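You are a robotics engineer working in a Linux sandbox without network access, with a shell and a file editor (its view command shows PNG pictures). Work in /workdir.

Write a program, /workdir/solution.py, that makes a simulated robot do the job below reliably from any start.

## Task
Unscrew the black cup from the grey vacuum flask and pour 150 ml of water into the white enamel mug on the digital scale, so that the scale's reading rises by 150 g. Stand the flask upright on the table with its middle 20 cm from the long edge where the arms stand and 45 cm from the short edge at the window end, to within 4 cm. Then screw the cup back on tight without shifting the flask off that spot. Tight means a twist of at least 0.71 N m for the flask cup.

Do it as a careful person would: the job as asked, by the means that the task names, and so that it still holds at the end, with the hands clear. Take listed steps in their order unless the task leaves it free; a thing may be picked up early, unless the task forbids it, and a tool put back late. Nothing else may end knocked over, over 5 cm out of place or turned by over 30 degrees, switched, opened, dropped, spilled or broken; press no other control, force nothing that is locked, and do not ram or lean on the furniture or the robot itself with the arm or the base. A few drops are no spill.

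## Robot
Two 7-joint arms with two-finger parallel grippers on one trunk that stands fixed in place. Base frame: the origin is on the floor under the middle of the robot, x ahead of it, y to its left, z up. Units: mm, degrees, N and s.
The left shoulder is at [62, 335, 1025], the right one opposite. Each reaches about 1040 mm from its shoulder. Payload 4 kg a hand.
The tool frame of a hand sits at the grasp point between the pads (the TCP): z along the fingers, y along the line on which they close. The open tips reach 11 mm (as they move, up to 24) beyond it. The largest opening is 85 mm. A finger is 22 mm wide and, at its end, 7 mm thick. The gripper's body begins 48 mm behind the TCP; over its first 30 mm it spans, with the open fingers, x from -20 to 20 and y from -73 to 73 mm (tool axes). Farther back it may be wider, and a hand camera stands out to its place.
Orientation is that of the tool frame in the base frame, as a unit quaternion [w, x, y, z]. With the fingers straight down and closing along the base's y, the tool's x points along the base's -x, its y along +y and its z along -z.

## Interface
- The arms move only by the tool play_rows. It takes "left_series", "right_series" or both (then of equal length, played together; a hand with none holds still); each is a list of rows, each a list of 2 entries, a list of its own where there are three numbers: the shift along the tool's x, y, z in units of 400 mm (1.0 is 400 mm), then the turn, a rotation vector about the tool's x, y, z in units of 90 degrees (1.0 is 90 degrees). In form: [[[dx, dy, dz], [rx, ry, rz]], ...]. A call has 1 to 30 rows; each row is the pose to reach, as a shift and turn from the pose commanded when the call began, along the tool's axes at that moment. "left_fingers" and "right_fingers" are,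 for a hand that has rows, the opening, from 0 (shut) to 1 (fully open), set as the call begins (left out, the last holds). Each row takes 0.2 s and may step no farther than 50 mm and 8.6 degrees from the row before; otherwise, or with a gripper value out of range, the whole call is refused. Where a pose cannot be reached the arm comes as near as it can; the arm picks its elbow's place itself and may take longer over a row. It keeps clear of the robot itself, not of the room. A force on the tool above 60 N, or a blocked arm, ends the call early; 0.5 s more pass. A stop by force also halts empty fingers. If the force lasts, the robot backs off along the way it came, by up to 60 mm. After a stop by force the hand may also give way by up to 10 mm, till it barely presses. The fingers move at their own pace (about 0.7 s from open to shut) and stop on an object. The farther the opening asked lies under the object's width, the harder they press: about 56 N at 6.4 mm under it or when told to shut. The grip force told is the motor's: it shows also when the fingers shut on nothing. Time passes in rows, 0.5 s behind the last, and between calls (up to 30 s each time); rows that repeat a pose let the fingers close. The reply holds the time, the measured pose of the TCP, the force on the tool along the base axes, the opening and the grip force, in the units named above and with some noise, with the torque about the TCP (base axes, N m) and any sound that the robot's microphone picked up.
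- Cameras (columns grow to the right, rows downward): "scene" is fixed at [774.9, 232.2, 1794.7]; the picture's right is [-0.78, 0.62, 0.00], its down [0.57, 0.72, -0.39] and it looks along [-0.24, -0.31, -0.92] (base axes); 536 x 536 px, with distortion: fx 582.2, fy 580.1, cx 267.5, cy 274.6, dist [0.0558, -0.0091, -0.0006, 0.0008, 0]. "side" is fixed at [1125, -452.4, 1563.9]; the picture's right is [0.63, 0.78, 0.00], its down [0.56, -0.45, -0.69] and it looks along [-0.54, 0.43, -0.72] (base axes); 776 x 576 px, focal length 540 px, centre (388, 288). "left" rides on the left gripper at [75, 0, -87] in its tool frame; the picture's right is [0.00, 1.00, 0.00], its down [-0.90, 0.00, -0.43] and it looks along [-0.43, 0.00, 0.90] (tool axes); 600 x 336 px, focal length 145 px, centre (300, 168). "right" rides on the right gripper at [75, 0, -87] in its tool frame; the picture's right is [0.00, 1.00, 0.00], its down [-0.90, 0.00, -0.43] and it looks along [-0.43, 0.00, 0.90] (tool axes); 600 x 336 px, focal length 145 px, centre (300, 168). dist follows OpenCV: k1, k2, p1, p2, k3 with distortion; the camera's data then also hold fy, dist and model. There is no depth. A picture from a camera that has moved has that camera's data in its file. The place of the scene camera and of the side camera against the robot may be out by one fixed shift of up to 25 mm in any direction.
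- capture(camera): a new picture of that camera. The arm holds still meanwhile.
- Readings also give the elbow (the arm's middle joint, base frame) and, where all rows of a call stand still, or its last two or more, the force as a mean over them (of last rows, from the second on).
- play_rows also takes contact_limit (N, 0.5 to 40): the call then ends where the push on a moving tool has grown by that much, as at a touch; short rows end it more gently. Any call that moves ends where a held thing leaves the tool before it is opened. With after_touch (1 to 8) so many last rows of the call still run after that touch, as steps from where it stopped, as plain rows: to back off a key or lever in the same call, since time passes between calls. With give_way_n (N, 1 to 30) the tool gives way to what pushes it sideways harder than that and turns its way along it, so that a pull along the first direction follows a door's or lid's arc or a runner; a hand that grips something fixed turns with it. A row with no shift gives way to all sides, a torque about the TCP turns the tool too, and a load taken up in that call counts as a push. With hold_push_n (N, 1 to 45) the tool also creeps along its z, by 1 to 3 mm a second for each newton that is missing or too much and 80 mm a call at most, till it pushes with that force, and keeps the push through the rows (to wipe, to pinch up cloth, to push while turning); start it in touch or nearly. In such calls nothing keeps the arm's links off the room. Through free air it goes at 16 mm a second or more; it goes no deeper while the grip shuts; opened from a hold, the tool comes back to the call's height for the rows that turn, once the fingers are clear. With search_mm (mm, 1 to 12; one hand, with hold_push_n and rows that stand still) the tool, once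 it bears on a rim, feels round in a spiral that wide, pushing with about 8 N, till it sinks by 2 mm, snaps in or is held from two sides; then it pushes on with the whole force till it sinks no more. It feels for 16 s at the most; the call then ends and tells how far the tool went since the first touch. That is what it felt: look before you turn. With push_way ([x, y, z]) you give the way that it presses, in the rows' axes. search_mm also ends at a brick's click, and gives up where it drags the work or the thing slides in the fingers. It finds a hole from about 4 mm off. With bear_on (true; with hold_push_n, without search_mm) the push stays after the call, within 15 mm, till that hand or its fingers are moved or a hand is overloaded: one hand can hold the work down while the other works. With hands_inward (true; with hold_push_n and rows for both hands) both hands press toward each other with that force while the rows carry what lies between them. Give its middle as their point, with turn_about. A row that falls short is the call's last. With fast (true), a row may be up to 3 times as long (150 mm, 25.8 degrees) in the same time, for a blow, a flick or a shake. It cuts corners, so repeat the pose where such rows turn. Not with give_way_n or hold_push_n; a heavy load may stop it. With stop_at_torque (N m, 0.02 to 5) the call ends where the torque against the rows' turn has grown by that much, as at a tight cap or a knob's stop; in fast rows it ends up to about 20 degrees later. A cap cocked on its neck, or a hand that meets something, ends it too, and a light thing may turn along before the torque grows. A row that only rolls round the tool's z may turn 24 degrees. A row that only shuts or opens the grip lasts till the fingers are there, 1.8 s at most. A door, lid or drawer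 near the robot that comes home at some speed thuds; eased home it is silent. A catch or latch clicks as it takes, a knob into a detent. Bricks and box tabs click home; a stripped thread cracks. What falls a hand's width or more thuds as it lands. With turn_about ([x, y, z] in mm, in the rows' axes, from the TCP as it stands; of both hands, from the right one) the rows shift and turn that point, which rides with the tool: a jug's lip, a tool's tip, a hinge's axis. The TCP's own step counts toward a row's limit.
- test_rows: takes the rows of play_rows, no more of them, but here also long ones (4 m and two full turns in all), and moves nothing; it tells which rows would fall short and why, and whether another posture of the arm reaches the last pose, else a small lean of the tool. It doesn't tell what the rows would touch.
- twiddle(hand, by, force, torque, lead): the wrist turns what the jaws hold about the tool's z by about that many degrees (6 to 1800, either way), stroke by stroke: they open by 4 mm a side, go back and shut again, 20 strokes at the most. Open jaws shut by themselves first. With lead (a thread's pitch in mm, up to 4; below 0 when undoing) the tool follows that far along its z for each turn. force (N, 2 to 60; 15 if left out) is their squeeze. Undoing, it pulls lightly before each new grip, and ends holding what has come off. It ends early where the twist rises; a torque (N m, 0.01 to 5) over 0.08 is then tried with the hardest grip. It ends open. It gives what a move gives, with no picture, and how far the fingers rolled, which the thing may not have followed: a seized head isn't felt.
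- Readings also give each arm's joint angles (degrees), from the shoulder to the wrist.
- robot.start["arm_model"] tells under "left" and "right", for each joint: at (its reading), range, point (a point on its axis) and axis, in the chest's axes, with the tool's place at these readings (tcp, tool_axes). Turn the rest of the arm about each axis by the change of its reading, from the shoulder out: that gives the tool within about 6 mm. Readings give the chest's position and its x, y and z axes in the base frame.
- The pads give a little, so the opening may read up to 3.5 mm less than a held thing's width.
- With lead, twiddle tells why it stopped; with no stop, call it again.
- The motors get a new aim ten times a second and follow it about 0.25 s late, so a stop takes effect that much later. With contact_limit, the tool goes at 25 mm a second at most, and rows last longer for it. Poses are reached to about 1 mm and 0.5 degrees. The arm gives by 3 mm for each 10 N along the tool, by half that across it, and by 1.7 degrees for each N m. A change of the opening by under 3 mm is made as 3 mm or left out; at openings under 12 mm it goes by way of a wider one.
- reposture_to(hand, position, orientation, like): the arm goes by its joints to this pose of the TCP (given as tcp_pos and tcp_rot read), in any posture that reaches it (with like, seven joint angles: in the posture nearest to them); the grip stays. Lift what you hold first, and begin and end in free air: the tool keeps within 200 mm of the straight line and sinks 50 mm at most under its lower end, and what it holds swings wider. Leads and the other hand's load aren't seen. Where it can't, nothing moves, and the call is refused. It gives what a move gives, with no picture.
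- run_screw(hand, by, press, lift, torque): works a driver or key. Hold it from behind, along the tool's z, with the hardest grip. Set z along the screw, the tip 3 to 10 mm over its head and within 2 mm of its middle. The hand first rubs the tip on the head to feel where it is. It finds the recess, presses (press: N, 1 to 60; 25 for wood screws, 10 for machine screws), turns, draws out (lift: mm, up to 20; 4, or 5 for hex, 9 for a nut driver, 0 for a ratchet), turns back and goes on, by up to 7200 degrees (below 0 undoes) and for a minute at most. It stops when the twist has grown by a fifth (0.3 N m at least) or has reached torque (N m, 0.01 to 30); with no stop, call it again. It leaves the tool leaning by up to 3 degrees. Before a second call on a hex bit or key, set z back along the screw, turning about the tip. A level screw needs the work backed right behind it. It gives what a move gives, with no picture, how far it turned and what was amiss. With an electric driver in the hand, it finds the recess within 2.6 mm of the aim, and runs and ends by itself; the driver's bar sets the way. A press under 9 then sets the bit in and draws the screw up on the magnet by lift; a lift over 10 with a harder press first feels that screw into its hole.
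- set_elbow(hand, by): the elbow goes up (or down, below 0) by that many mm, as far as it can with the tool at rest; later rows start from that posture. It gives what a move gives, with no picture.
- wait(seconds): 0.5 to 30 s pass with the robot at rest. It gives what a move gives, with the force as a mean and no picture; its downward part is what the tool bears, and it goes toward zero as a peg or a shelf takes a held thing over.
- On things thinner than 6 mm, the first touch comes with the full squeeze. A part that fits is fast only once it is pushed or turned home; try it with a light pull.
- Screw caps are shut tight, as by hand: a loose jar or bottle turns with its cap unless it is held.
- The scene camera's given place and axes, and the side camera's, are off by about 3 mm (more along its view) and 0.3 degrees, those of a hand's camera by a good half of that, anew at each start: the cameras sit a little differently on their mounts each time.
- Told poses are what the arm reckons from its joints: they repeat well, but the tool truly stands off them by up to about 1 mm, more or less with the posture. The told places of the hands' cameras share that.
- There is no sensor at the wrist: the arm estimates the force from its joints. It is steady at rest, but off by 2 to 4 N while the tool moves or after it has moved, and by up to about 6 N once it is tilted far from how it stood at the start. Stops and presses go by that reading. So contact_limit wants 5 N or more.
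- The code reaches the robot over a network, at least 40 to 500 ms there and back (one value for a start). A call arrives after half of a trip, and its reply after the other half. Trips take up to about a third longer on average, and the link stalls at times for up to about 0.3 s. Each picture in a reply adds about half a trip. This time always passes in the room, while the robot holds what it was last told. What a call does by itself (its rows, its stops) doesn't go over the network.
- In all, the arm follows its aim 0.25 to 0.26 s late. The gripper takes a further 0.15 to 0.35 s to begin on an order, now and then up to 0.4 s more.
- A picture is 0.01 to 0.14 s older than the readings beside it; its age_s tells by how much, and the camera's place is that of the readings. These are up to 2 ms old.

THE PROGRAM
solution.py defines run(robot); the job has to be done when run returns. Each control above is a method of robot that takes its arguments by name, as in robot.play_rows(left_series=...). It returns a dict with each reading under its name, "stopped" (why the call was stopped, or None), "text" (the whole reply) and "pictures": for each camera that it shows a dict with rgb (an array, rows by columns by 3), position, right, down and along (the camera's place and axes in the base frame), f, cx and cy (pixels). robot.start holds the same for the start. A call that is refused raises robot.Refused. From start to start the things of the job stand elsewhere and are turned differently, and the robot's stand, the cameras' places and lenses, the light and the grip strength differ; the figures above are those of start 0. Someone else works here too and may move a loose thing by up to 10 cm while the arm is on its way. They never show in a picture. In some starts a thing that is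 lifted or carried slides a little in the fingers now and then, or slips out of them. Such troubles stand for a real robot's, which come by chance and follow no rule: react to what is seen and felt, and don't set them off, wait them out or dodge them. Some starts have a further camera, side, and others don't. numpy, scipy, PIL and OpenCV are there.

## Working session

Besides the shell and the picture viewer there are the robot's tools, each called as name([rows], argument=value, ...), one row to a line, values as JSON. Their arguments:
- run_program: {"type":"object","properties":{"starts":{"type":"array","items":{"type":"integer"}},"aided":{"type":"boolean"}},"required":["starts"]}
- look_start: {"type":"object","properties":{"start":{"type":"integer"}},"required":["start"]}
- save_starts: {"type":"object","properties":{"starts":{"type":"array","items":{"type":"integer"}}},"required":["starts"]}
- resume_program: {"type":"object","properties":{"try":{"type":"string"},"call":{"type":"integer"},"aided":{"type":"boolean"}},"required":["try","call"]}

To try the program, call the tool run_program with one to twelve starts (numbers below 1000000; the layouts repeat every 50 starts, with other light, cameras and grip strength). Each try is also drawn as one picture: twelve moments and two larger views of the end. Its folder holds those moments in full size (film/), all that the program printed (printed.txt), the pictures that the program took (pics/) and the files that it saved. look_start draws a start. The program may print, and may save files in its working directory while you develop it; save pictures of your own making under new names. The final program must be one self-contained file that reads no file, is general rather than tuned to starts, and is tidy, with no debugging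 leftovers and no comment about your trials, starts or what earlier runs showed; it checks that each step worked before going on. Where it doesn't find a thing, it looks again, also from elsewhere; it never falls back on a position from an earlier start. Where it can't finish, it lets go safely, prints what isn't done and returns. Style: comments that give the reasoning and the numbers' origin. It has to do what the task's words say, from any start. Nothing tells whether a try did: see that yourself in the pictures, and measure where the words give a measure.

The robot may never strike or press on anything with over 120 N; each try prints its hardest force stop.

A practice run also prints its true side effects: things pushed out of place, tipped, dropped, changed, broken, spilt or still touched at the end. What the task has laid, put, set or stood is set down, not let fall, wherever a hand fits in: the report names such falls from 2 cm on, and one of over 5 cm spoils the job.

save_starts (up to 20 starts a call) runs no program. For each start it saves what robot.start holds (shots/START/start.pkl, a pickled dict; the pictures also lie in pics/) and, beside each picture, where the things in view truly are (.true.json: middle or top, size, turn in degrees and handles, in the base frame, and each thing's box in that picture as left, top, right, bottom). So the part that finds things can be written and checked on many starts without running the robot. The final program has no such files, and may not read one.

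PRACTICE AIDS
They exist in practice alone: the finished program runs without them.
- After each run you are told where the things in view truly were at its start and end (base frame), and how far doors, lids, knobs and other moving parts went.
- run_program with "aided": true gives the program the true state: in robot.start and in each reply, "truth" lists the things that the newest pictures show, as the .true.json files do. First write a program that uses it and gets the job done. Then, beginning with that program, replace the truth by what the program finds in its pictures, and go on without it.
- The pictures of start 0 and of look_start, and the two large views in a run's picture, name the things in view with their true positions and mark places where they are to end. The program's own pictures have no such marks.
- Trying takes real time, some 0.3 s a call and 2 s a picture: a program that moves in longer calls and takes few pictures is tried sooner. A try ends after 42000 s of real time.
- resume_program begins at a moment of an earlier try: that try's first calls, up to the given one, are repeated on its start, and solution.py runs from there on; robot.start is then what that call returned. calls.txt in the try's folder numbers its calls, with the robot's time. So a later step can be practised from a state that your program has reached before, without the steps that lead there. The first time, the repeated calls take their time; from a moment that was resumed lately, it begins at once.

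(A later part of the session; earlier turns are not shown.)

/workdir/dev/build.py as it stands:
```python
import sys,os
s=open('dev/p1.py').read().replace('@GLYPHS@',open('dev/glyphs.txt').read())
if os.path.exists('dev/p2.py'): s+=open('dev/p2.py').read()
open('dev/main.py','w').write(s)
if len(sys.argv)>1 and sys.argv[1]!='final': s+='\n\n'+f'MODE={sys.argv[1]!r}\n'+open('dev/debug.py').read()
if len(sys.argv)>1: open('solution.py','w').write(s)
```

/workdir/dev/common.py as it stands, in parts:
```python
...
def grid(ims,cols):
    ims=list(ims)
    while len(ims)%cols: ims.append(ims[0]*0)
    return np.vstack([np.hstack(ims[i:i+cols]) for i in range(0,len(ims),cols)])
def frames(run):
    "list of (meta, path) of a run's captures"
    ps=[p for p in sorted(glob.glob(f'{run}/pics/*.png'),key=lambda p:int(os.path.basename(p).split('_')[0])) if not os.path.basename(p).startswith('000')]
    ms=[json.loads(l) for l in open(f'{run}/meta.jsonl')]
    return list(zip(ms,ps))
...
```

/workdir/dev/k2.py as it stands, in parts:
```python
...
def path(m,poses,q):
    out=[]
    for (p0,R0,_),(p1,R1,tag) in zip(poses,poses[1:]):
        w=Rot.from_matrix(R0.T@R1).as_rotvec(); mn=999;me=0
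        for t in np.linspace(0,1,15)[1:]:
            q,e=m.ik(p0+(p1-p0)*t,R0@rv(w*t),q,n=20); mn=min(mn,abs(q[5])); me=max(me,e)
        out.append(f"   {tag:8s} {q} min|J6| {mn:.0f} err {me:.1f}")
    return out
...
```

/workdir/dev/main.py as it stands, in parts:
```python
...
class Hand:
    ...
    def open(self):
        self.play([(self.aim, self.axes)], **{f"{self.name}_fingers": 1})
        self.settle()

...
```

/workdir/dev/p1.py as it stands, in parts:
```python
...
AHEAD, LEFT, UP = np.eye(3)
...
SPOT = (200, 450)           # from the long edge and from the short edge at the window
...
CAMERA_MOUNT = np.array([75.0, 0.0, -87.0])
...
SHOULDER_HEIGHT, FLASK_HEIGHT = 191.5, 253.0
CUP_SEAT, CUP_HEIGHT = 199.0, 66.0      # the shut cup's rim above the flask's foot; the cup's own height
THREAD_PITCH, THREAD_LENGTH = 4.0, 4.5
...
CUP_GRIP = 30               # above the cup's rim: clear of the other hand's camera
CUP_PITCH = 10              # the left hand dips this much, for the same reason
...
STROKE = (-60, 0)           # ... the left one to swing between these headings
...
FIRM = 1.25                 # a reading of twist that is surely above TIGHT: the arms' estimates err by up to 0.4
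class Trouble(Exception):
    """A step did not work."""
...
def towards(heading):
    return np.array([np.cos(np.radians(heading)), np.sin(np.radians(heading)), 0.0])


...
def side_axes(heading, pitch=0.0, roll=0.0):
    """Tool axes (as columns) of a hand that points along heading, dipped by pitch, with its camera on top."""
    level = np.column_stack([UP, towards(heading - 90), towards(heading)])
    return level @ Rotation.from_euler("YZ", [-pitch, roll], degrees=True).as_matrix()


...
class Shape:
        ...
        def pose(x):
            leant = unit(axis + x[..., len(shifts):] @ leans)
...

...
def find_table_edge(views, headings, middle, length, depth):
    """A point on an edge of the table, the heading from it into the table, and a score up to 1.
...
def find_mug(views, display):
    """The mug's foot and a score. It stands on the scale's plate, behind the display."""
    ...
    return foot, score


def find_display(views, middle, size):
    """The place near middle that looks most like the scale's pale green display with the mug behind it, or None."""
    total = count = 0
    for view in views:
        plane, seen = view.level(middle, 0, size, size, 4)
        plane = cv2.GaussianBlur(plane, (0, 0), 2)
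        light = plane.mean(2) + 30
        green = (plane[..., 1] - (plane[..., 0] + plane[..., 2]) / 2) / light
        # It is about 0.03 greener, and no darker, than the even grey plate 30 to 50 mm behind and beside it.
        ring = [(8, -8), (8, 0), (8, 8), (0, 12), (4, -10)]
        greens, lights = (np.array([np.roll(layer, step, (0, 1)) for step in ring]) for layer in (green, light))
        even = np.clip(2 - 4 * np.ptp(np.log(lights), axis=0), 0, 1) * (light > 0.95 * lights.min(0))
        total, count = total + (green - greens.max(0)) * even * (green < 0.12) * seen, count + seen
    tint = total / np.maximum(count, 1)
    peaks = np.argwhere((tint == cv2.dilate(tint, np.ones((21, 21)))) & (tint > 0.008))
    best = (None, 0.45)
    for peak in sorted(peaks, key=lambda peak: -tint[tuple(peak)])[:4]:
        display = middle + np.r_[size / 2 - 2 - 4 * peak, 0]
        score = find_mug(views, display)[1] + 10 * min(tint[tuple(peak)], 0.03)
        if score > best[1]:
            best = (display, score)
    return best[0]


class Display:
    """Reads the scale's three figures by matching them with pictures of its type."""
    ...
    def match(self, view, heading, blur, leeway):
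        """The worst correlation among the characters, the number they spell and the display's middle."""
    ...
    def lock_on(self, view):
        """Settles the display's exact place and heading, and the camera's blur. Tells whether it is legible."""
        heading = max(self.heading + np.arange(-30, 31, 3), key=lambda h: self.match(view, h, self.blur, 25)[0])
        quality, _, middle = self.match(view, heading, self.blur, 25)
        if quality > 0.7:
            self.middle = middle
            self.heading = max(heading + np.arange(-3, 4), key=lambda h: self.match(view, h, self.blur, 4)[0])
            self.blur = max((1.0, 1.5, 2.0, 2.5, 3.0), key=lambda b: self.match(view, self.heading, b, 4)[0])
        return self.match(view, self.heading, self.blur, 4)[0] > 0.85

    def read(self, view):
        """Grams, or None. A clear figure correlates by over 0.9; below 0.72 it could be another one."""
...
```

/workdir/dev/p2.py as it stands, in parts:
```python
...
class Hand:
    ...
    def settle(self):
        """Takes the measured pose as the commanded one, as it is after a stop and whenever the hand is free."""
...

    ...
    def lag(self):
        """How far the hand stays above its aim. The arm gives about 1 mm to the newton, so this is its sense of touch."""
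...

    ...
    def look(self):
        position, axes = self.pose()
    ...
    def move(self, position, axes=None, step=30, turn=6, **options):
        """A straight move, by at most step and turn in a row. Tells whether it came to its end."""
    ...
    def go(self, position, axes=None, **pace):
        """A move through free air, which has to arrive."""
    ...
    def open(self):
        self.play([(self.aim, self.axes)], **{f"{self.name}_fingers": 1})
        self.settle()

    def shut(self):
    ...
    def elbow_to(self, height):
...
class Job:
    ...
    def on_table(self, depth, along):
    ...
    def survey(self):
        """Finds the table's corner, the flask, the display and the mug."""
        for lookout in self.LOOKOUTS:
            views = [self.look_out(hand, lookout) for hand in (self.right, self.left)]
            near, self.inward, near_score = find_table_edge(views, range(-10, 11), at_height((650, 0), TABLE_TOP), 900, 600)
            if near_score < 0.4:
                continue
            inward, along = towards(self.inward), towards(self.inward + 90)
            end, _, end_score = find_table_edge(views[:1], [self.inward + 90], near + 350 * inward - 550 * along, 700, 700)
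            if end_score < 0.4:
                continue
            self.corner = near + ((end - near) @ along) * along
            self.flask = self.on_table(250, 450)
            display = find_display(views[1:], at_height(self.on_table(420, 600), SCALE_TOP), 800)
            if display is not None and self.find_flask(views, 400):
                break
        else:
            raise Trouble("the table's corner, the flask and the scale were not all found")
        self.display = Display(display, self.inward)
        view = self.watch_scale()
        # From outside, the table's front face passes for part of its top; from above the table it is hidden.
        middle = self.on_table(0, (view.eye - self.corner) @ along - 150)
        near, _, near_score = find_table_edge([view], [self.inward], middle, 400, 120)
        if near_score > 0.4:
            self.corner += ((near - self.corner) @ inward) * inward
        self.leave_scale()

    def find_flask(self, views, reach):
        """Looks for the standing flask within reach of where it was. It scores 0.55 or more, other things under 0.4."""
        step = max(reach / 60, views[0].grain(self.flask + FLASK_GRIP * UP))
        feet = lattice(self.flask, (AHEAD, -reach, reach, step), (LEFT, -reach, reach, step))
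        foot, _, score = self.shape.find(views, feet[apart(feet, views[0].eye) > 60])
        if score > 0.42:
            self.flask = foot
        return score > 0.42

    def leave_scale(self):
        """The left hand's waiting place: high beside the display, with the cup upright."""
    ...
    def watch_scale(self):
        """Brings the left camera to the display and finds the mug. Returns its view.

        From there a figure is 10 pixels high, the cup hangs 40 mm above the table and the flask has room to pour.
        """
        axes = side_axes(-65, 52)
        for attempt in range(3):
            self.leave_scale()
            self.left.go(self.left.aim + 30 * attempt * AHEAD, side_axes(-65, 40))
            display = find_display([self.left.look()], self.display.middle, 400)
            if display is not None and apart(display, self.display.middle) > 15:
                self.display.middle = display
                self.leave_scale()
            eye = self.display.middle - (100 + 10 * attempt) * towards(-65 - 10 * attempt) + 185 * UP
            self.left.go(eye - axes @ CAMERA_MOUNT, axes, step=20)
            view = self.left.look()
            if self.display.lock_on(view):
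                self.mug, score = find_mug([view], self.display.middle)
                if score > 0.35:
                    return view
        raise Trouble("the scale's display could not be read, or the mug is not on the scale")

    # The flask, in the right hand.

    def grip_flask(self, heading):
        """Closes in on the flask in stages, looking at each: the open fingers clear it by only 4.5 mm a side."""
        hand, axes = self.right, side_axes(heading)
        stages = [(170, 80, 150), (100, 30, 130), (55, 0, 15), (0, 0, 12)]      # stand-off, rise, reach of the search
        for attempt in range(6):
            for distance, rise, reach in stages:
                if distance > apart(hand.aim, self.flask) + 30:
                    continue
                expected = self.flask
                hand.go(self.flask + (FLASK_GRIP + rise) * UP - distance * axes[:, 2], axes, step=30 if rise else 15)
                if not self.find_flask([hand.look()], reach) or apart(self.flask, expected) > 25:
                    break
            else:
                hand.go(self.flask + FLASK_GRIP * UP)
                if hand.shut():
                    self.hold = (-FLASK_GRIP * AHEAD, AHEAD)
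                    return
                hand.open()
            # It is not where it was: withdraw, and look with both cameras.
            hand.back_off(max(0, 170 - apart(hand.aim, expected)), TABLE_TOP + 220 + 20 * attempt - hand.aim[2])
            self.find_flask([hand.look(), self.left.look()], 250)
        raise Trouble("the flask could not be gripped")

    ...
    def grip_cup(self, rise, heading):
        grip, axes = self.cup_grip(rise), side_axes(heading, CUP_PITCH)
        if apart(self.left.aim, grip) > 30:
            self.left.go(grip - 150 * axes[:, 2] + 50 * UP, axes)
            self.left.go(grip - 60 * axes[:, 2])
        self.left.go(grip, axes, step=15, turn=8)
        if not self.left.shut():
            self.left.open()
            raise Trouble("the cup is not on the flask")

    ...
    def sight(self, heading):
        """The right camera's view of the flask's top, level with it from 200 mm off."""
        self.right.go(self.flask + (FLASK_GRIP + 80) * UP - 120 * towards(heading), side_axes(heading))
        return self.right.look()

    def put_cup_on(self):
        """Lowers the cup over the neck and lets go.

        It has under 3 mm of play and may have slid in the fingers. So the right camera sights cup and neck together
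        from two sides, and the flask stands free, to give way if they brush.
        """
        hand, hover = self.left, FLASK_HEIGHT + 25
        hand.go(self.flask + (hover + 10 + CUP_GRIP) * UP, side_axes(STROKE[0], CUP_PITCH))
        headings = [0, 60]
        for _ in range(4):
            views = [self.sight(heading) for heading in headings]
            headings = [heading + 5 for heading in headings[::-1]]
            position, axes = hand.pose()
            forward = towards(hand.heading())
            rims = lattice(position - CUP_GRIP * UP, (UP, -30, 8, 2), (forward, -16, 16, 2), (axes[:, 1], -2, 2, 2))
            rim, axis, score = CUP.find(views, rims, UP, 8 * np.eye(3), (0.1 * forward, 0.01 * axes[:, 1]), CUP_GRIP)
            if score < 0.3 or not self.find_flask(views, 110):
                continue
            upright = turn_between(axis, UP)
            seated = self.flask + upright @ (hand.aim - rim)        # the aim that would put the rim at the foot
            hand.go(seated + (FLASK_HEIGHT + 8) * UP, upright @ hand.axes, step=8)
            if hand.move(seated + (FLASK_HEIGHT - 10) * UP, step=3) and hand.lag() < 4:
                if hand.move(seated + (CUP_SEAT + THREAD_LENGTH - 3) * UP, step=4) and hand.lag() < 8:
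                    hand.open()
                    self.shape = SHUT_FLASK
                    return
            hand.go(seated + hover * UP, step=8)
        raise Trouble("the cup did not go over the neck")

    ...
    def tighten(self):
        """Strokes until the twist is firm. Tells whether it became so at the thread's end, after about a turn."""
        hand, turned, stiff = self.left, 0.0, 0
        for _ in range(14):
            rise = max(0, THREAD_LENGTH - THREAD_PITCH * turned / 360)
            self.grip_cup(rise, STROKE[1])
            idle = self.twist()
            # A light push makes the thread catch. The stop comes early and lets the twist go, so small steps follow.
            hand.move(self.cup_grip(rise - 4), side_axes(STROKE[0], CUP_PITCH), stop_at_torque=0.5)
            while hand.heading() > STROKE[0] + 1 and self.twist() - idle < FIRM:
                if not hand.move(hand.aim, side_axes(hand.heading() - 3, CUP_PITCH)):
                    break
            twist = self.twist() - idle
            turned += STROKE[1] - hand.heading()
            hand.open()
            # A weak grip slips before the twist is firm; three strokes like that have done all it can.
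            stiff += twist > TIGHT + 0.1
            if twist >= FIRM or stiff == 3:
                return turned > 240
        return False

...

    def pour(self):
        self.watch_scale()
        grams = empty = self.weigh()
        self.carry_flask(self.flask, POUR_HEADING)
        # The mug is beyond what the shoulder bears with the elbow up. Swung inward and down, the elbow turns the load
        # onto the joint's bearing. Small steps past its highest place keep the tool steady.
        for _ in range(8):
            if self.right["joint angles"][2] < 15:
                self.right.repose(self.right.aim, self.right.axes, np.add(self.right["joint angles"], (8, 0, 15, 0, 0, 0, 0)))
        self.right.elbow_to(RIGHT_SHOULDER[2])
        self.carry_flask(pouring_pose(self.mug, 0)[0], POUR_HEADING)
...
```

```bash
cd /workdir; cat > dev/sl.sh <<'E'
#!/bin/bash
# short log
sed -E 's/ w=[0-9]+//; s/ F=\[[^]]*\]//; s/ J=\[[^]]*\]//; s/ +/ /g; s/\[ /[/g; s/array//g; s/np.float64//g; s/([0-9]\.[0-9]{2})[0-9]+/\1/g; s/ [a-z_]+\// /' "$@"
E
chmod +x dev/sl.sh; dev/sl.sh runs/012_start0/log.txt | grep -v "grip_cup" | cut -c1-170
```

```text
 1 t=8.8 look_out R repo p=[539.8 -399.7 1089.6] dp= az=20 Tz=-0.08,0.23 o=85.2 e=1417
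 3 t=18.1 look_out L repo p=[539.9 199.9 1090. ] dp= az=-30 Tz=0.24,0.13 o=85.2 e=1433
 FIND_TABLE_EDGE -> (([582.5, 0. , 750. ]), 0, (0.71)) 
 FIND_TABLE_EDGE -> (([932.5, -546.5, 750. ]), 90, (0.68)) 
 FIND4 survey mug [814.6 69.9 768. ] tilt=0.0 s=0.39 
 FIND4 survey mug [1256.7 -407.8 768. ] tilt=0.0 s=0.02 
 FIND4 survey mug [1069.4 -220.8 768. ] tilt=0.0 s=0.20 
 FIND4 survey mug [989.1 53.2 768. ] tilt=0.0 s=0.11 
 FIND_DISPLAY -> [716.5 71.5 768. ] 
 FIND4 find_flask shut [649. -81.6 750. ] tilt=0.0 s=0.61 err=[-2. 0.4 0.5] truetilt=0
 5 t=24.0 leave_scale L play p=[676.4 182. 1067.3] dp=[-0.1 0.5 -0.7] az=-50 Tz=0.32,0.13 o=85.2 e=1367
 6 t=25.8 watch_scale L play p=[676.9 182.9 1067.8] dp=[0.4 1.4 -0.2] az=-65 Tz=0.12,0.11 o=85.2 e=1378
 FIND7 watch_scale mug [580.5 -52.7 768. ] tilt=0.0 s=0.20 
 FIND7 watch_scale mug [817.1 73. 768. ] tilt=0.0 s=0.37 
 FIND_DISPLAY -> [718.5 93.5 768. ] 
 8 t=28.3 leave_scale L play p=[678.6 204.4 1067.6] dp=[0.1 0.9 -0.4] az=-50 Tz=0.30,0.02 o=85.2 e=1363
 9 t=31.5 watch_scale L play p=[674. 188.9 838. ] dp=[0.1 -0.3 -0.3] az=-65 Tz=0.04,-0.05 o=85.2 e=1305
 LOCK_ON -> True (([712.5, 70.2, 768. ]), np.int64(0), 1.5, (np.float32(0.97), 140))
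 FIND10 watch_scale mug [814.8 71. 768. ] tilt=0.0 s=0.62 
 FIND_TABLE_EDGE -> (([596. , 34.4, 750. ]), 0, (0.03)) 
 11 t=35.1 leave_scale L play p=[672.6 179.9 1067.3] dp=[0.1 -0.3 -0.7] az=-50 Tz=0.21,-0.04 o=85.2 e=1366
 SURVEY -> None (([582.5, -546.5, 750. ]), 0, ([649. , -81.6, 750. ]), ([814.8, 71. , 768. ]))
 12 t=37.5 grip_flask R play p=[528.9 -202. 944.9] dp=[0.1 -0.2 -0.1] az=45 Tz=0.18,-0.14 o=85.2 e=1202
 FIND13 find_flask shut [651.7 -80.3 750. ] tilt=0.0 s=0.59 err=[0.7 1.7 0.5] truetilt=0
 14 t=40.4 grip_flask R play p=[581.8 -151.2 895.5] dp=[0.8 -0.2 0.5] az=45 Tz=0.39,0.13 o=85.2 e=1146
 FIND15 find_flask shut [651.8 -80.6 750. ] tilt=0.0 s=0.62 err=[0.8 1.4 0.5] truetilt=0
 16 t=43.2 grip_flask R play p=[613.1 -119.3 865.4] dp=[0.2 0.1 0.4] az=45 Tz=0.44,-0.01 o=85.2 e=1114
 FIND17 find_flask shut [651.1 -80.9 750. ] tilt=0.0 s=0.70 err=[0.1 1.1 0.5] truetilt=0
 18 t=45.0 grip_flask R play p=[652.3 -80.8 865.5] dp=[1.2 0.1 0.5] az=45 Tz=0.44,0.14 o=85.2 e=1113
 FIND19 find_flask shut [651. -82. 750.] tilt=0.0 s=0.60 err=[0. -0. 0.5] truetilt=0
 20 t=46.3 grip_flask R play p=[652.1 -82.5 865.3] dp=[1.1 -0.5 0.3] az=45 Tz=0.45,0.14 o=85.2 e=1114
 21 t=48.0 grip_flask R play p=[651.6 -81.9 865.6] dp=[0.6 0.1 0.6] az=45 Tz=0.45,0.14 o=72.8 e=1114 right_fingers=0
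 22 t=49.4 hang_over R play p=[651.4 -82.2 884.5] dp=[0.4 -0.2 -0.5] az=45 Tz=0.45,0.01 o=72.8 e=1133
 FIND23 check_hold shut held [651.1 -82.7 767.3] tilt=0.2 s=0.63 err=[0.2 0.8 -2.2] truetilt=0
 CHECK_HOLD -> True (([-115., -0., -0.]), ([57.3, 0. , 0. ]))
 24 t=52.6 hang_over R play p=[703.2 -127.2 886.1] dp=[0.7 -0.7 1.1] az=45 Tz=0.37,0.03 o=72.8 e=1138
 FIND25 check_hold shut held [703.2 -127.8 768.9] tilt=0.3 s=0.66 err=[0.2 -0.3 -1.6] truetilt=0
 CHECK_HOLD -> True (([-115., -0., -0.]), ([57.3, 0. , 0. ]))
 26 t=55.1 stand_flask R play p=[703.1 -127.1 865.6] dp=[0.6 -0.6 4.6] az=45 Tz=0.36,0.06 o=72.8 e=1119
 27 t=58.2 stand_flask R play p=[703.4 -127.1 864.4] dp=[0.9 -0.6 3.4] az=45 Tz=0.35,0.05 o=85.2 e=1118 right_fingers=1
 28 t=59.0 grip_flask R play p=[702.3 -126.3 861.8] dp=[-0.2 0.2 -3.2] az=45 Tz=0.35,-0.12 o=85.2 e=1115
 FIND29 find_flask shut [703.6 -127.1 750. ] tilt=0.0 s=0.62 err=[0.6 -0.1 0.5] truetilt=0
 30 t=60.2 grip_flask R play p=[703. -127.1 861.7] dp=[-0.6 -0. -3.3] az=45 Tz=0.35,-0.18 o=85.2 e=1115
 31 t=62.1 grip_flask R play p=[703. -127.4 861.8] dp=[-0.6 -0.3 -3.2] az=45 Tz=0.36,-0.11 o=73.2 e=1115 right_fingers=0
 36 t=74.3 take_cup_off L play p=[704.6 -125.3 980.6] dp=[1. 1.8 0.1] az=0 Tz=-0.03,0.22 o=72.8 e=1260
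 37 t=76.3 take_cup_off L play p=[704.8 -127. 981.9] dp=[1.2 0.1 1.4] az=0 Tz=-0.22,0.04 o=85.2 e=1259 left_fingers=1
 40 t=84.0 take_cup_off L play p=[704. -126.3 980.4] dp=[0.4 0.8 -0.7] az=0 Tz=-0.24,0.06 o=73.2 e=1259
 41 t=85.4 take_cup_off L play p=[703.5 -126.9 980.5] dp=[-0.1 0.2 -0.6] az=0 Tz=0.11,-0.02 o=84.8 e=1259 left_fingers=1
 44 t=93.6 take_cup_off L play p=[704.3 -126.1 982.2] dp=[0.7 1. 0.4] az=-0 Tz=0.08,-0.07 o=72.0 e=1255
 45 t=94.8 take_cup_off L play p=[703.5 -127.1 982.3] dp=[-0.1 -0. 0.5] az=-0 Tz=0.00,-0.06 o=85.2 e=1256 left_fingers=1
 48 t=102.9 take_cup_off L play p=[703.8 -126.1 981.7] dp=[0.2 1. -0.8] az=0 Tz=-0.17,0.03 o=72.8 e=1249
 49 t=104.1 cup_is_free L play p=[704.1 -126.7 984.5] dp=[0.5 0.4 -5. ] az=0 Tz=0.33,-0.10 o=72.8 e=1250
 50 t=105.0 cup_is_free L play p=[704.1 -126.8 981.9] dp=[0.5 0.3 -0.6] az=0 Tz=0.27,-0.09 o=72.8 e=1248
 CUP_IS_FREE -> False 
 51 t=106.6 take_cup_off L play p=[704.3 -126.7 982.3] dp=[0.7 0.4 -0.2] az=0 Tz=0.02,-0.13 o=85.2 e=1249 left_fingers=1
 54 t=114.7 take_cup_off L play p=[703.3 -126.5 983. ] dp=[-0.3 0.6 -0.1] az=0 Tz=0.00,-0.19 o=73.2 e=1233
 55 t=116.0 cup_is_free L play p=[703. -126.8 983.4] dp=[-0.6 0.3 -6.7] az=0 Tz=0.05,-0.20 o=73.2 e=1233
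 56 t=116.8 cup_is_free L play p=[703.3 -126.5 983. ] dp=[-0.3 0.6 -0.1] az=0 Tz=0.06,-0.19 o=73.2 e=1233
 CUP_IS_FREE -> False 
 57 t=118.0 take_cup_off L play p=[702.4 -127.6 983.2] dp=[-1.2 -0.5 0.1] az=0 Tz=0.02,-0.11 o=84.8 e=1235 left_fingers=1
 60 t=125.9 take_cup_off L play p=[703.7 -126.6 983.9] dp=[0.1 0.5 0.1] az=0 Tz=-0.08,0.07 o=72.0 e=1033
 61 t=127.1 cup_is_free L play p=[704. -126.8 990.7] dp=[0.4 0.3 -0.1] az=-0 Tz=-0.09,0.01 o=72.0 e=1039
 CUP_IS_FREE -> True 
 62 t=128.5 take_cup_off L play p=[703.9 -126.9 1019.2] dp=[0.3 0.2 0.2] az=-0 Tz=-0.07,0.01 o=72.0 e=1062
 FIND63 cup_slide cup held [702.3 -127.5 988.6] tilt=0.5 s=0.66 err=[-0.9 0.6 0.6] truetilt=0
 CUP_SLIDE -> 1.96 
 64 t=130.7 take_cup_off L play p=[703.6 -126.7 1058.5] dp=[0. 0.4 0.5] az=-0 Tz=-0.09,0.01 o=72.0 e=1090
 65 t=134.8 leave_scale L play p=[673.3 180.9 1067.9] dp=[0.8 0.6 -0.1] az=-50 Tz=0.40,0.01 o=72.0 e=1371
 66 t=137.5 watch_scale L play p=[672.9 181.1 1068.9] dp=[0.4 0.8 0.9] az=-65 Tz=0.01,-0.02 o=72.0 e=1378
 FIND67 watch_scale mug [626.3 -80.4 768. ] tilt=0.0 s=0.21 
 FIND_DISPLAY -> [542.5 -63.8 768. ] 
 68 t=140.3 leave_scale L play p=[502.5 46.1 1067.9] dp=[0. -0.1 -0.1] az=-50 Tz=0.33,0.02 o=72.0 e=1418
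 69 t=143.4 watch_scale L play p=[499.4 33.1 838.4] dp=[1.5 1.2 0.1] az=-65 Tz=0.11,0.01 o=71.6 e=1367
 LOCK_ON -> False (([542.5, -63.8, 768. ]), np.int64(0), 1.5, (np.float32(0.13), 773))
 71 t=146.1 leave_scale L play p=[502.7 46.8 1068.3] dp=[0.2 0.5 0.3] az=-50 Tz=0.06,-0.01 o=71.6 e=1419
 72 t=148.1 watch_scale L play p=[533.6 46.6 1067.9] dp=[1.1 0.3 -0.1] az=-65 Tz=0.06,-0.04 o=71.6 e=1430
 FIND_DISPLAY -> None 
 74 t=151.3 watch_scale L play p=[512.7 49. 837.7] dp=[1. 1.5 -0.6] az=-65 Tz=0.05,-0.05 o=71.6 e=1362
 LOCK_ON -> False (([542.5, -63.8, 768. ]), np.int64(0), 1.5, (np.float32(0.36), 444))
 76 t=154.6 leave_scale L play p=[503.2 45.9 1066.8] dp=[0.7 -0.4 -1.2] az=-50 Tz=0.29,-0.01 o=71.6 e=1418
 77 t=156.5 watch_scale L play p=[563.2 45.7 1067.7] dp=[0.7 -0.6 -0.3] az=-65 Tz=0.14,-0.03 o=71.6 e=1421
 FIND78 watch_scale mug [833.9 -294.6 768. ] tilt=0.0 s=0.26 
 FIND_DISPLAY -> None 
 79 t=160.8 watch_scale L play p=[531.3 62. 838.4] dp=[1.6 1.2 0.1] az=-64 Tz=0.02,-0.02 o=71.6 e=1357
 LOCK_ON -> False (([542.5, -63.8, 768. ]), np.int64(0), 1.5, (np.float32(0.20), 114))
 81 t=162.3 hang_over R play p=[703.2 -127. 881.9] dp=[-0.4 0.1 -3.1] az=45 Tz=0.16,-0.19 o=72.4 e=1134
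 FIND82 check_hold open held [702.4 -127.6 767.8] tilt=0.7 s=0.64 err=[-0.7 0.5 -2.7] truetilt=0
 CHECK_HOLD -> True (([-115., -0., -0.]), ([57.3, 0. , 0. ]))
 83 t=166.6 hang_over R play p=[782.3 -96.6 882.1] dp=[-0.2 -0.1 -2.9] az=-0 Tz=0.07,0.49 o=72.4 e=1086
 FIND84 check_hold open held [781.7 -96.6 767.9] tilt=0.5 s=0.71 err=[-0.3 0.6 -2.6] truetilt=0
 CHECK_HOLD -> True (([-115., -0., -0.]), ([57.3, 0. , 0. ]))
 85 t=169.0 stand_flask R play p=[782.7 -96.5 861.7] dp=[0.2 0. 0.7] az=-0 Tz=0.08,0.39 o=72.4 e=1070
 86 t=171.9 stand_flask R play p=[782.6 -96.5 860.7] dp=[0.1 0. -0.3] az=-0 Tz=0.07,0.43 o=84.8 e=1069 right_fingers=1
 87 t=173.3 stand_on_spot R play p=[721.4 -96.5 858.3] dp=[-1.2 -0.2 -2.4] az=0 Tz=0.04,0.17 o=84.8 e=1066
 88 t=174.7 sight R play p=[661.9 -97.4 942.4] dp=[-0.6 -0.9 -2.6] az=0 Tz=-0.03,0.24 o=84.8 e=1127
 FIND89 find_flask open [784.6 -96.4 750. ] tilt=0.0 s=0.65 err=[1.6 0.6 0.5] truetilt=0
 90 t=178.5 stand_on_spot R set_ p=[661.9 -96.4 942.6] dp= az=0 Tz=0.10,0.28 o=84.8 e=1255 by=273.0 !! right hand out of reach, approached as far as the arm can: row 1
 91 t=181.5 leave_scale L play p=[503.4 46.4 1067.5] dp=[0.9 0.2 -0.5] az=-50 Tz=0.19,0.42 o=71.6 e=1418
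 92 t=185.1 put_cup_on L play p=[784.9 -95.6 1068. ] dp=[0.3 0.8 0. ] az=-60 Tz=0.30,0.29 o=71.6 e=1288
 93 t=185.9 sight R play p=[664.5 -97.1 944.3] dp=[-0.1 -0.7 -0.7] az=0 Tz=0.30,0.18 o=84.8 e=1256
 95 t=189.1 sight R play p=[724.6 -200.5 943.8] dp=[-0. -0.2 -1.2] az=60 Tz=0.30,-0.27 o=84.8 e=1203
 FIND96 put_cup_on cup [777.5 -82.1 1027.3] tilt=5.3 s=0.43 err=[-1. 2.3 -1.8] truetilt=6
 FIND96 find_flask open [782.3 -96.1 750. ] tilt=0.0 s=0.60 err=[-0.7 0.9 0.5] truetilt=0
 97 t=192.5 put_cup_on L play p=[788. -107. 1053.7] dp=[0.5 0.1 0.7] az=-60 Tz=0.15,-0.17 o=71.6 e=1265
 98 t=194.5 put_cup_on L play p=[788.3 -106.6 1035.3] dp=[0.8 0.5 0.3] az=-60 Tz=0.22,-0.16 o=71.6 e=1255
 99 t=197.4 put_cup_on L play p=[787.9 -106.3 994.2] dp=[0.4 0.8 1.7] az=-60 Tz=0.21,-0.15 o=71.6 e=1231
100 t=198.4 put_cup_on L play p=[787.7 -106. 993.7] dp=[0.2 1.1 1.2] az=-60 Tz=0.30,-0.17 o=85.2 e=1230 left_fingers=1
101 t=199.8 grip_flask R play p=[711.5 -166.6 894.5] dp=[-0.1 0.2 -0.5] az=45 Tz=0.29,-0.09 o=84.8 e=1193
 FIND102 find_flask shut [781.8 -96.3 750. ] tilt=0.0 s=0.60 err=[-0.2 0.7 -0.5] truetilt=0
103 t=202.7 grip_flask R play p=[742.5 -135.2 864.1] dp=[-0.4 0. -0.9] az=45 Tz=0.29,-0.08 o=84.8 e=1163
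 FIND104 find_flask shut [782. -96. 750.] tilt=0.0 s=0.59 err=[0. 1. -0.5] truetilt=0
105 t=204.5 grip_flask R play p=[781.8 -96. 863.2] dp=[-0.2 -0. -1.8] az=45 Tz=0.23,0.14 o=84.8 e=1154
 FIND106 find_flask shut [782.1 -96.6 750. ] tilt=0.0 s=0.46 err=[-0.9 0.4 -0.5] truetilt=0
107 t=205.7 grip_flask R play p=[782. -96.1 864.3] dp=[-0.1 0.5 -0.7] az=45 Tz=0.23,0.12 o=84.8 e=1155
108 t=207.5 grip_flask R play p=[781.9 -97.2 864.2] dp=[-0.2 -0.6 -0.8] az=45 Tz=0.23,-0.02 o=73.6 e=1154 right_fingers=0
111 t=216.0 tighten L play p=[781.5 -95.8 981.7] dp=[-0.6 0.8 2.2] az=-60 Tz=0.32,-0.08 o=73.2 e=1246 stop_at_torque=0.5
112 t=217.6 tighten L play p=[782. -96. 981.4] dp=[-0.1 0.6 1.9] az=-60 Tz=0.28,-0.04 o=85.2 e=1245 left_fingers=1
115 t=226.2 tighten L play p=[781.2 -97.3 979.8] dp=[-0.9 -0.7 1. ] az=-60 Tz=0.22,-0.26 o=73.2 e=1245 stop_at_torque=0.5
116 t=227.8 tighten L play p=[781.3 -97.7 979.3] dp=[-0.8 -1.1 0.5] az=-60 Tz=0.31,-0.11 o=85.2 e=1244 left_fingers=1
119 t=237.5 tighten L play p=[782.2 -97. 978. ] dp=[0.1 -0.4 -0.2] az=-60 Tz=0.15,-0.06 o=71.6 e=1242 stop_at_torque=0.5
120 t=239.5 tighten L play p=[782.2 -96.8 977.6] dp=[0.1 -0.2 -0.6] az=-60 Tz=0.18,-0.08 o=85.2 e=1242 left_fingers=1
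123 t=247.7 tighten L play p=[782.4 -97. 978.3] dp=[0.3 -0.4 0.8] az=-60 Tz=0.36,0.03 o=73.2 e=1242 stop_at_torque=0.5
124 t=249.8 tighten L play p=[782.3 -96.8 978. ] dp=[0.2 -0.2 0.5] az=-60 Tz=0.36,0.12 o=84.8 e=1242 left_fingers=1
127 t=258.2 tighten L play p=[782.4 -96.3 977. ] dp=[0.3 0.3 0.2] az=-60 Tz=0.29,0.04 o=73.2 e=1241 stop_at_torque=0.5
128 t=259.8 tighten L play p=[782.3 -96.1 976.7] dp=[0.2 0.5 -0.1] az=-60 Tz=0.20,0.13 o=85.2 e=1241 left_fingers=1
131 t=268.4 tighten L play p=[781.9 -96.1 977.1] dp=[-0.2 0.5 0.9] az=-40 Tz=-0.10,0.34 o=72.0 e=1273 stop_at_torque=0.5 !! stopped in row 9 (left hand): the torque grew 
132 t=269.3 tighten L play p=[782. -95.7 977. ] dp=[0.1 0.4 -0.1] az=-42 Tz=0.81,-0.23 o=72.0 e=1272
133 t=270.1 tighten L play p=[782.3 -96.1 977. ] dp=[0.4 0. -0.1] az=-44 Tz=0.98,-0.49 o=72.0 e=1269
134 t=270.9 tighten L play p=[782.6 -96. 977.1] dp=[0.7 0.1 0. ] az=-47 Tz=0.85,-0.58 o=72.0 e=1265
135 t=271.8 tighten L play p=[782.8 -96.3 977.1] dp=[0.9 -0.2 0. ] az=-50 Tz=1.01,-0.83 o=72.0 e=1261
136 t=272.6 tighten L play p=[782.3 -96.4 977. ] dp=[0.4 -0.3 -0.1] az=-53 Tz=0.76,-0.45 o=72.0 e=1254
137 t=273.4 tighten L play p=[782.6 -96.2 977.1] dp=[0.7 -0.1 0. ] az=-56 Tz=1.00,-0.73 o=72.0 e=1249
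138 t=274.3 tighten L play p=[783.1 -96.2 977.1] dp=[1.2 -0.1 0. ] az=-58 Tz=1.35,-0.87 o=72.0 e=1243
139 t=275.7 tighten L play p=[782.9 -96. 977. ] dp=[1. 0.1 -0.1] az=-60 Tz=0.34,-0.03 o=85.2 e=1239 left_fingers=1
142 t=281.8 tighten L play p=[780.3 -96.9 979.8] dp=[-1.2 0.5 4.3] az=-2 Tz=0.12,-0.07 o=73.2 e=1247 stop_at_torque=0.5 !! stopped in row 2 (left hand): the torque grew b
143 t=282.6 tighten L play p=[780.4 -96.9 979.7] dp=[0.1 0. -0.1] az=-4 Tz=0.05,0.14 o=73.2 e=1249
144 t=283.5 tighten L play p=[780.4 -96.4 979.4] dp=[0.1 0.5 -0.4] az=-5 Tz=1.55,-1.06 o=73.2 e=1253
145 t=284.4 tighten L play p=[780.6 -96.6 979.3] dp=[0.3 0.3 -0.5] az=-8 Tz=1.41,-1.14 o=73.2 e=1258
146 t=285.2 tighten L play p=[780.5 -96.6 979.2] dp=[0.2 0.3 -0.6] az=-11 Tz=1.36,-1.23 o=73.2 e=1263
147 t=286.0 tighten L play p=[780.7 -96.4 979.2] dp=[0.4 0.5 -0.6] az=-14 Tz=2.07,-1.81 o=73.2 e=1267
148 t=287.3 tighten L play p=[781.5 -96.5 979.1] dp=[1.2 0.4 -0.7] az=-16 Tz=0.31,0.07 o=85.2 e=1270 left_fingers=1
 TIGHTEN -> True 
149 t=288.1 let_go L play p=[781.4 -96.8 979.6] dp=[-0.1 -0.3 0.5] az=-16 Tz=0.30,0.07 o=85.2 e=1270 left_fingers=1
150 t=290.3 let_go L play p=[657.6 -60.7 1022.2] dp=[-1. -0.1 0.3] az=-17 Tz=0.16,0.10 o=85.2 e=1346
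151 t=291.1 stand_flask R play p=[782.3 -97.4 864.1] dp=[0.7 0.6 3.1] az=44 Tz=0.16,-0.06 o=72.4 e=1156
152 t=292.5 stand_flask R play p=[782.3 -97.6 860.9] dp=[0.7 0.4 -0.1] az=44 Tz=0.15,0.06 o=85.2 e=1153 right_fingers=1
153 t=294.8 let_go R play p=[680.2 -194.6 880.9] dp=[-0.8 -0.4 0. ] az=43 Tz=0.06,-0.10 o=85.2 e=1181
 FIND154 find_flask shut [783. -95.3 750. ] tilt=0.0 s=0.64 err=[1. 2.7 0.5] truetilt=0
```

```bash
cd /workdir; cat > dev/tq.py <<'E'
import sys,re,glob
for run in sorted(glob.glob(f'runs/{sys.argv[1]}*')):
    o=[];idle=0
    for l in open(run+'/log.txt'):
        m=re.search(r' (\S+) L play .*az=(-?\d+).*Tz=(\S+),(\S+) ',l)
        if not m or 'tighten' not in m[1]: continue
        t=(float(m[3])-float(m[4]))/2
        if 'fingers=0' in l: idle=t; o.append(f'|({t:.1f})')
        elif 'grip_cup' not in m[1] and 'fingers' not in l: o.append(f"{-int(m[2])}:{t-idle:.2f}{'s' if 'stopped' in l else ''}")
    print(run[5:],*o)
E
python3 dev/tq.py 012; for r in runs/012*; do grep -E "take_cup_off L play" $r/log.txt | grep -v fingers | sed -E 's/.*(J=\[[^]]*\] e=[0-9]+).*/\1/; s/ +/ /g' | tr '\n' ' '; echo; grep FIND_TABLE $r/log.txt | dev/sl.sh; done; ls runs/012_start0/pics | head -12
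```

```text
012_start0 |(0.0) 60:0.20 |(0.0) 60:0.21 |(-0.1) 60:0.17 |(0.0) 60:0.13 |(-0.0) 60:0.15 |(0.1) 40:-0.29s 42:0.45 44:0.67 47:0.65 50:0.85 53:0.53 56:0.79 58:1.04 |(0.1) 2:0.01s 4:-0.13 5:1.22 8:1.19 11:1.21 14:1.85
012_start1 |(-0.1) 60:0.15 |(0.1) 60:-0.15 |(0.0) 60:-0.22 |(-0.1) 60:0.05 |(0.1) 60:-0.17 |(0.0) 59:0.76 |(0.1) 4:-0.70s 5:-0.01 7:0.54 10:0.77 13:0.99 16:1.34
012_start11 |(0.0) 60:-0.19 |(-0.0) 60:-0.27 |(0.3) 60:-0.12 |(0.2) 60:-0.41 |(0.2) 60:-0.13 |(0.3) 50:-0.53s 51:-0.30 53:0.73 56:0.78 58:0.82 |(0.2) 2:-0.24s 4:0.20 5:1.32
012_start24 |(-0.2) 60:-0.21 |(-0.3) 60:-0.24 |(-0.4) 60:-0.08 |(-0.3) 60:-0.12 |(-0.4) 60:0.03 |(-0.5) 45:-0.36s 46:0.15 49:0.33 51:0.95 54:1.00 57:1.26
J=[ 55 56 3 80 -71 -56 41] e=1260 J=[ 57 56 7 80 -72 -54 40] e=1259 J=[ 62 57 17 80 -76 -48 37] e=1255 J=[ 66 58 24 80 -80 -44 37] e=1249 J=[ 72 60 35 81 -85 -37 35] e=1233 J=[ 88 88 92 81 -59 13 -29] e=1033 J=[ 88 84 92 81 -57 14 -28] e=1062 J=[ 88 80 93 80 -55 16 -26] e=1090 
 FIND_TABLE_EDGE -> (([582.5, 0. , 750. ]), 0, (0.71)) 
 FIND_TABLE_EDGE -> (([932.5, -546.5, 750. ]), 90, (0.68)) 
 FIND_TABLE_EDGE -> (([596. , 34.4, 750. ]), 0, (0.03)) 
J=[ 54 72 18 43 -98 -40 67] e=1157 J=[ 53 72 18 43 -97 -40 66] e=1156 J=[ 54 71 18 43 -98 -40 67] e=1157 J=[ 54 72 19 43 -98 -40 67] e=1155 J=[ 54 71 18 43 -98 -40 67] e=1158 J=[ 53 71 16 42 -96 -42 68] e=1157 J=[ 53 71 17 42 -98 -41 68] e=1159 J=[ 52 68 15 42 -99 -42 73] e=1178 J=[ 52 66 12 40 -100 -43 79] e=1196 
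 FIND_TABLE_EDGE -> (([696.5, 0. , 750. ]), 0, (0.60)) 
 FIND_TABLE_EDGE -> (([1046.5, -600.5, 750. ]), 90, (0.80)) 
 FIND_TABLE_EDGE -> (([701. , -25.1, 750. ]), 0, (0.46)) 
J=[ 45 61 6 68 -67 -44 44] e=1230 J=[ 46 61 8 68 -68 -43 43] e=1229 J=[ 45 61 7 68 -68 -43 44] e=1231 J=[ 43 61 2 68 -65 -46 46] e=1230 J=[ 44 60 5 68 -66 -44 44] e=1232 J=[ 43 61 2 67 -66 -46 46] e=1231 J=[ 44 60 5 68 -66 -45 44] e=1233 J=[ 44 57 4 68 -69 -43 49] e=1252 J=[ 44 54 4 66 -72 -42 54] e=1271 
 FIND_TABLE_EDGE -> (([696.5, 0. , 750. ]), 0, (0.70)) 
 FIND_TABLE_EDGE -> (([1046.5, -504.5, 750. ]), 90, (0.72)) 
 FIND_TABLE_EDGE -> (([701. , 58.9, 750. ]), 0, (0.72)) 
J=[ 54 61 0 67 -75 -56 51] e=1229 J=[ 53 61 -2 67 -73 -58 50] e=1227 J=[ 52 61 -4 67 -72 -58 51] e=1228 J=[ 49 62 -12 67 -68 -62 53] e=1224 J=[ 50 61 -8 67 -70 -60 52] e=1227 J=[ 52 61 -5 67 -72 -58 52] e=1229 J=[ 53 61 -4 67 -73 -58 52] e=1230 J=[ 52 58 -5 66 -75 -57 56] e=1249 J=[ 52 55 -5 65 -78 -57 61] e=1267 
 FIND_TABLE_EDGE -> (([582.5, 0. , 750. ]), 0, (0.77)) 
 FIND_TABLE_EDGE -> (([932.5, -594.5, 750. ]), 90, (0.74)) 
 FIND_TABLE_EDGE -> (([602. , -19.9, 750. ]), 0, (0.74)) 
000_left.json
000_left.png
000_right.json
000_right.png
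000_scene.json
000_scene.png
000_side.json
000_side.png
003_right.json
003_right.png
006_left.json
006_left.png
```

```bash
cd /workdir; cat >> dev/common.py <<'E'
def at(run,n):
    return [(m,p) for m,p in frames(run) if m['n']==n][0]
def tagged(run,tag,cam=None):
    return [(m,p) for m,p in frames(run) if tag in m['tag'] and (cam is None or m['cam']==cam)]
E
python3 - <<'E'
import sys; sys.path.insert(0,'dev')
from common import *
r='runs/012_start0'
cv2.imwrite('dev/z.png',grid([cv2.imread(at(r,n)[1]) for n in (4,7,10,67,94,96)],2))
E
```

```text
(no output)
```

View /workdir/dev/z.png

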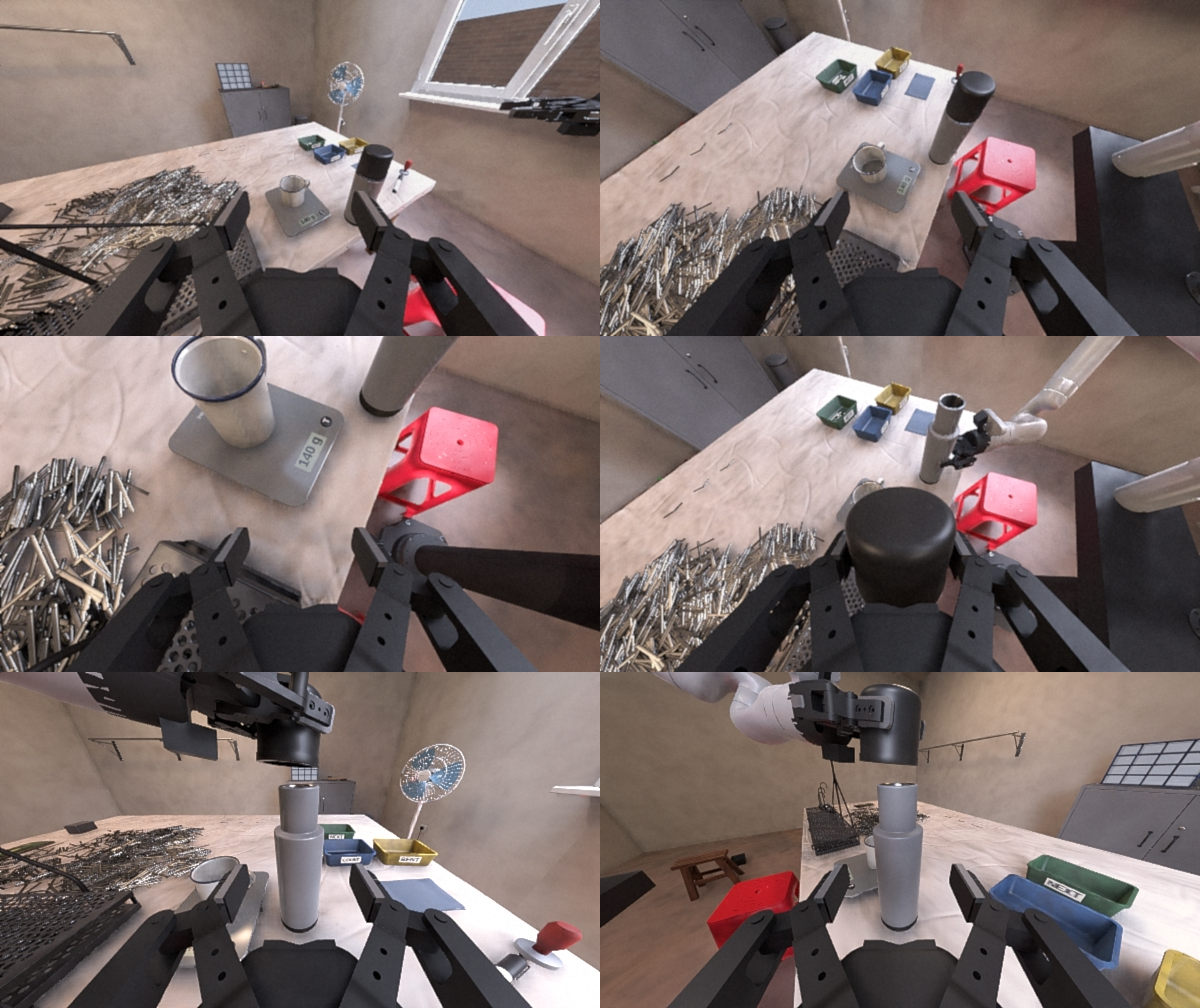

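```bash
cd /workdir; cat > dev/ed.py <<'E'
def edit(path,*pairs):
    s=open(path).read()
    for a,b in zip(pairs[::2],pairs[1::2]):
        if isinstance(a,tuple):
            i=s.index(a[0]); j=s.index(a[1],i); s=s[:i]+b+s[j:]
        else:
            assert s.count(a)==1,(s.count(a),a); s=s.replace(a,b)
    open(path,'w').write(s)
E
python3 - <<'E'
import sys; sys.path.insert(0,'dev')
from ed import edit
edit('dev/p1.py',"best = (None, 0.45)","best = (None, 0.52)     # the display scores about 0.6 to 0.8, other places under 0.5",
"key=lambda h: self.match(view, h, self.blur, 25)[0])","key=lambda h: self.match(view, h, self.blur, 35)[0])",
"self.match(view, heading, self.blur, 25)","self.match(view, heading, self.blur, 35)")
edit('dev/p2.py',
'''_fingers": 1})
        self.settle()
''','''_fingers": 1})
''',
("        self.display = Display(display, self.inward)","    def find_flask"),
'''        self.display = Display(display, self.inward)
        # From outside, the table's front face passes for part of its top; from above the table it is hidden.
        self.leave_scale()
        self.left.go(self.left.aim + 30 * inward, side_axes(-65, 40))
        near, _, near_score = find_table_edge([self.left.look()], [self.inward], self.on_table(0, SPOT[1]), 700, 120)
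        if near_score > 0.3:
            self.corner += ((near - self.corner) @ inward) * inward
        self.watch_scale()
        self.leave_scale()

''',
('        """Brings the left camera to the display',"    # The flask, in the right"),
'''        """Brings the left camera down to the display and finds the mug.

        From there a figure is 10 pixels high, the cup hangs 40 mm above the table and the flask has room to pour.
        """
        for heading, pitch in ((-65, 50), (-65, 50), (-55, 45), (-75, 45)):
            axes = side_axes(heading, pitch)
            eye = self.display.middle - 100 * towards(heading) + 185 * UP
            self.left.go(eye - axes @ CAMERA_MOUNT, axes, step=20)
            views = [self.left.look()]
            if self.display.lock_on(views[0]):
                self.mug, score = find_mug(views, self.display.middle)
                if score > 0.35:
                    return
            # Look for the scale again, also from higher up, where it lies beside the hand and not behind it.
            self.left.go(self.left.aim + 200 * UP, side_axes(-20, 40))
            display = find_display(views + [self.left.look()], self.display.middle, 300)
            if display is not None:
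                self.display.middle = display
            self.leave_scale()
        raise Trouble("the scale's display could not be read, or the mug is not on the scale")

''',
'''            self.left.go(grip - 60 * axes[:, 2])
''','''            self.left.go(grip - 60 * axes[:, 2])
        elif abs(self.left["joint angles"][2]) > 25:    # stroke by stroke the elbow can wander down and flip the wrist
            self.left.elbow_to(1500)
''',
('        """The right camera\'s view of the flask\'s top',"        return self.right.look()"),
'''        """The right camera's view of the flask and the cup above it, level with the cup from 200 mm off."""
        self.right.go(self.flask + 220 * UP - 120 * towards(heading), side_axes(heading))
''',
("        hand.go(self.flask + (hover + 10","            position, axes = hand.pose()"),
'''        hand.go(self.flask + (hover + 5 + CUP_GRIP) * UP, side_axes(STROKE[0], CUP_PITCH))
        for attempt in range(4):
            views = [self.sight(heading + 3 * attempt) for heading in (0, 60)]
''',
("            if hand.move(seated + (FLASK_HEIGHT - 10)","                    hand.open()"),
'''            idle = hand.lag()
            if hand.move(seated + (FLASK_HEIGHT - 10) * UP, step=3) and hand.lag() - idle < 4:
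                if hand.move(seated + (CUP_SEAT + THREAD_LENGTH - 3) * UP, step=4) and hand.lag() - idle < 8:
''',
("            while hand.heading() > STROKE[0] + 1","            turned += STROKE"),
'''            twists = [0.0, self.twist() - idle]
            while hand.heading() > STROKE[0] + 1 and np.mean(twists[-2:]) < FIRM:
                if not hand.move(hand.aim, side_axes(hand.heading() - (2 if twists[-1] > 0.4 else 3), CUP_PITCH)):
                    break
                twists.append(self.twist() - idle)
            twist = np.mean(twists[-2:])
''',
'''    def pour(self):
        self.watch_scale()''','''    def pour(self):
        self.leave_scale()
        self.watch_scale()''',
)
E
python3 dev/build.py dry; python3 -c "import solution"
```

```text
(no output)
```

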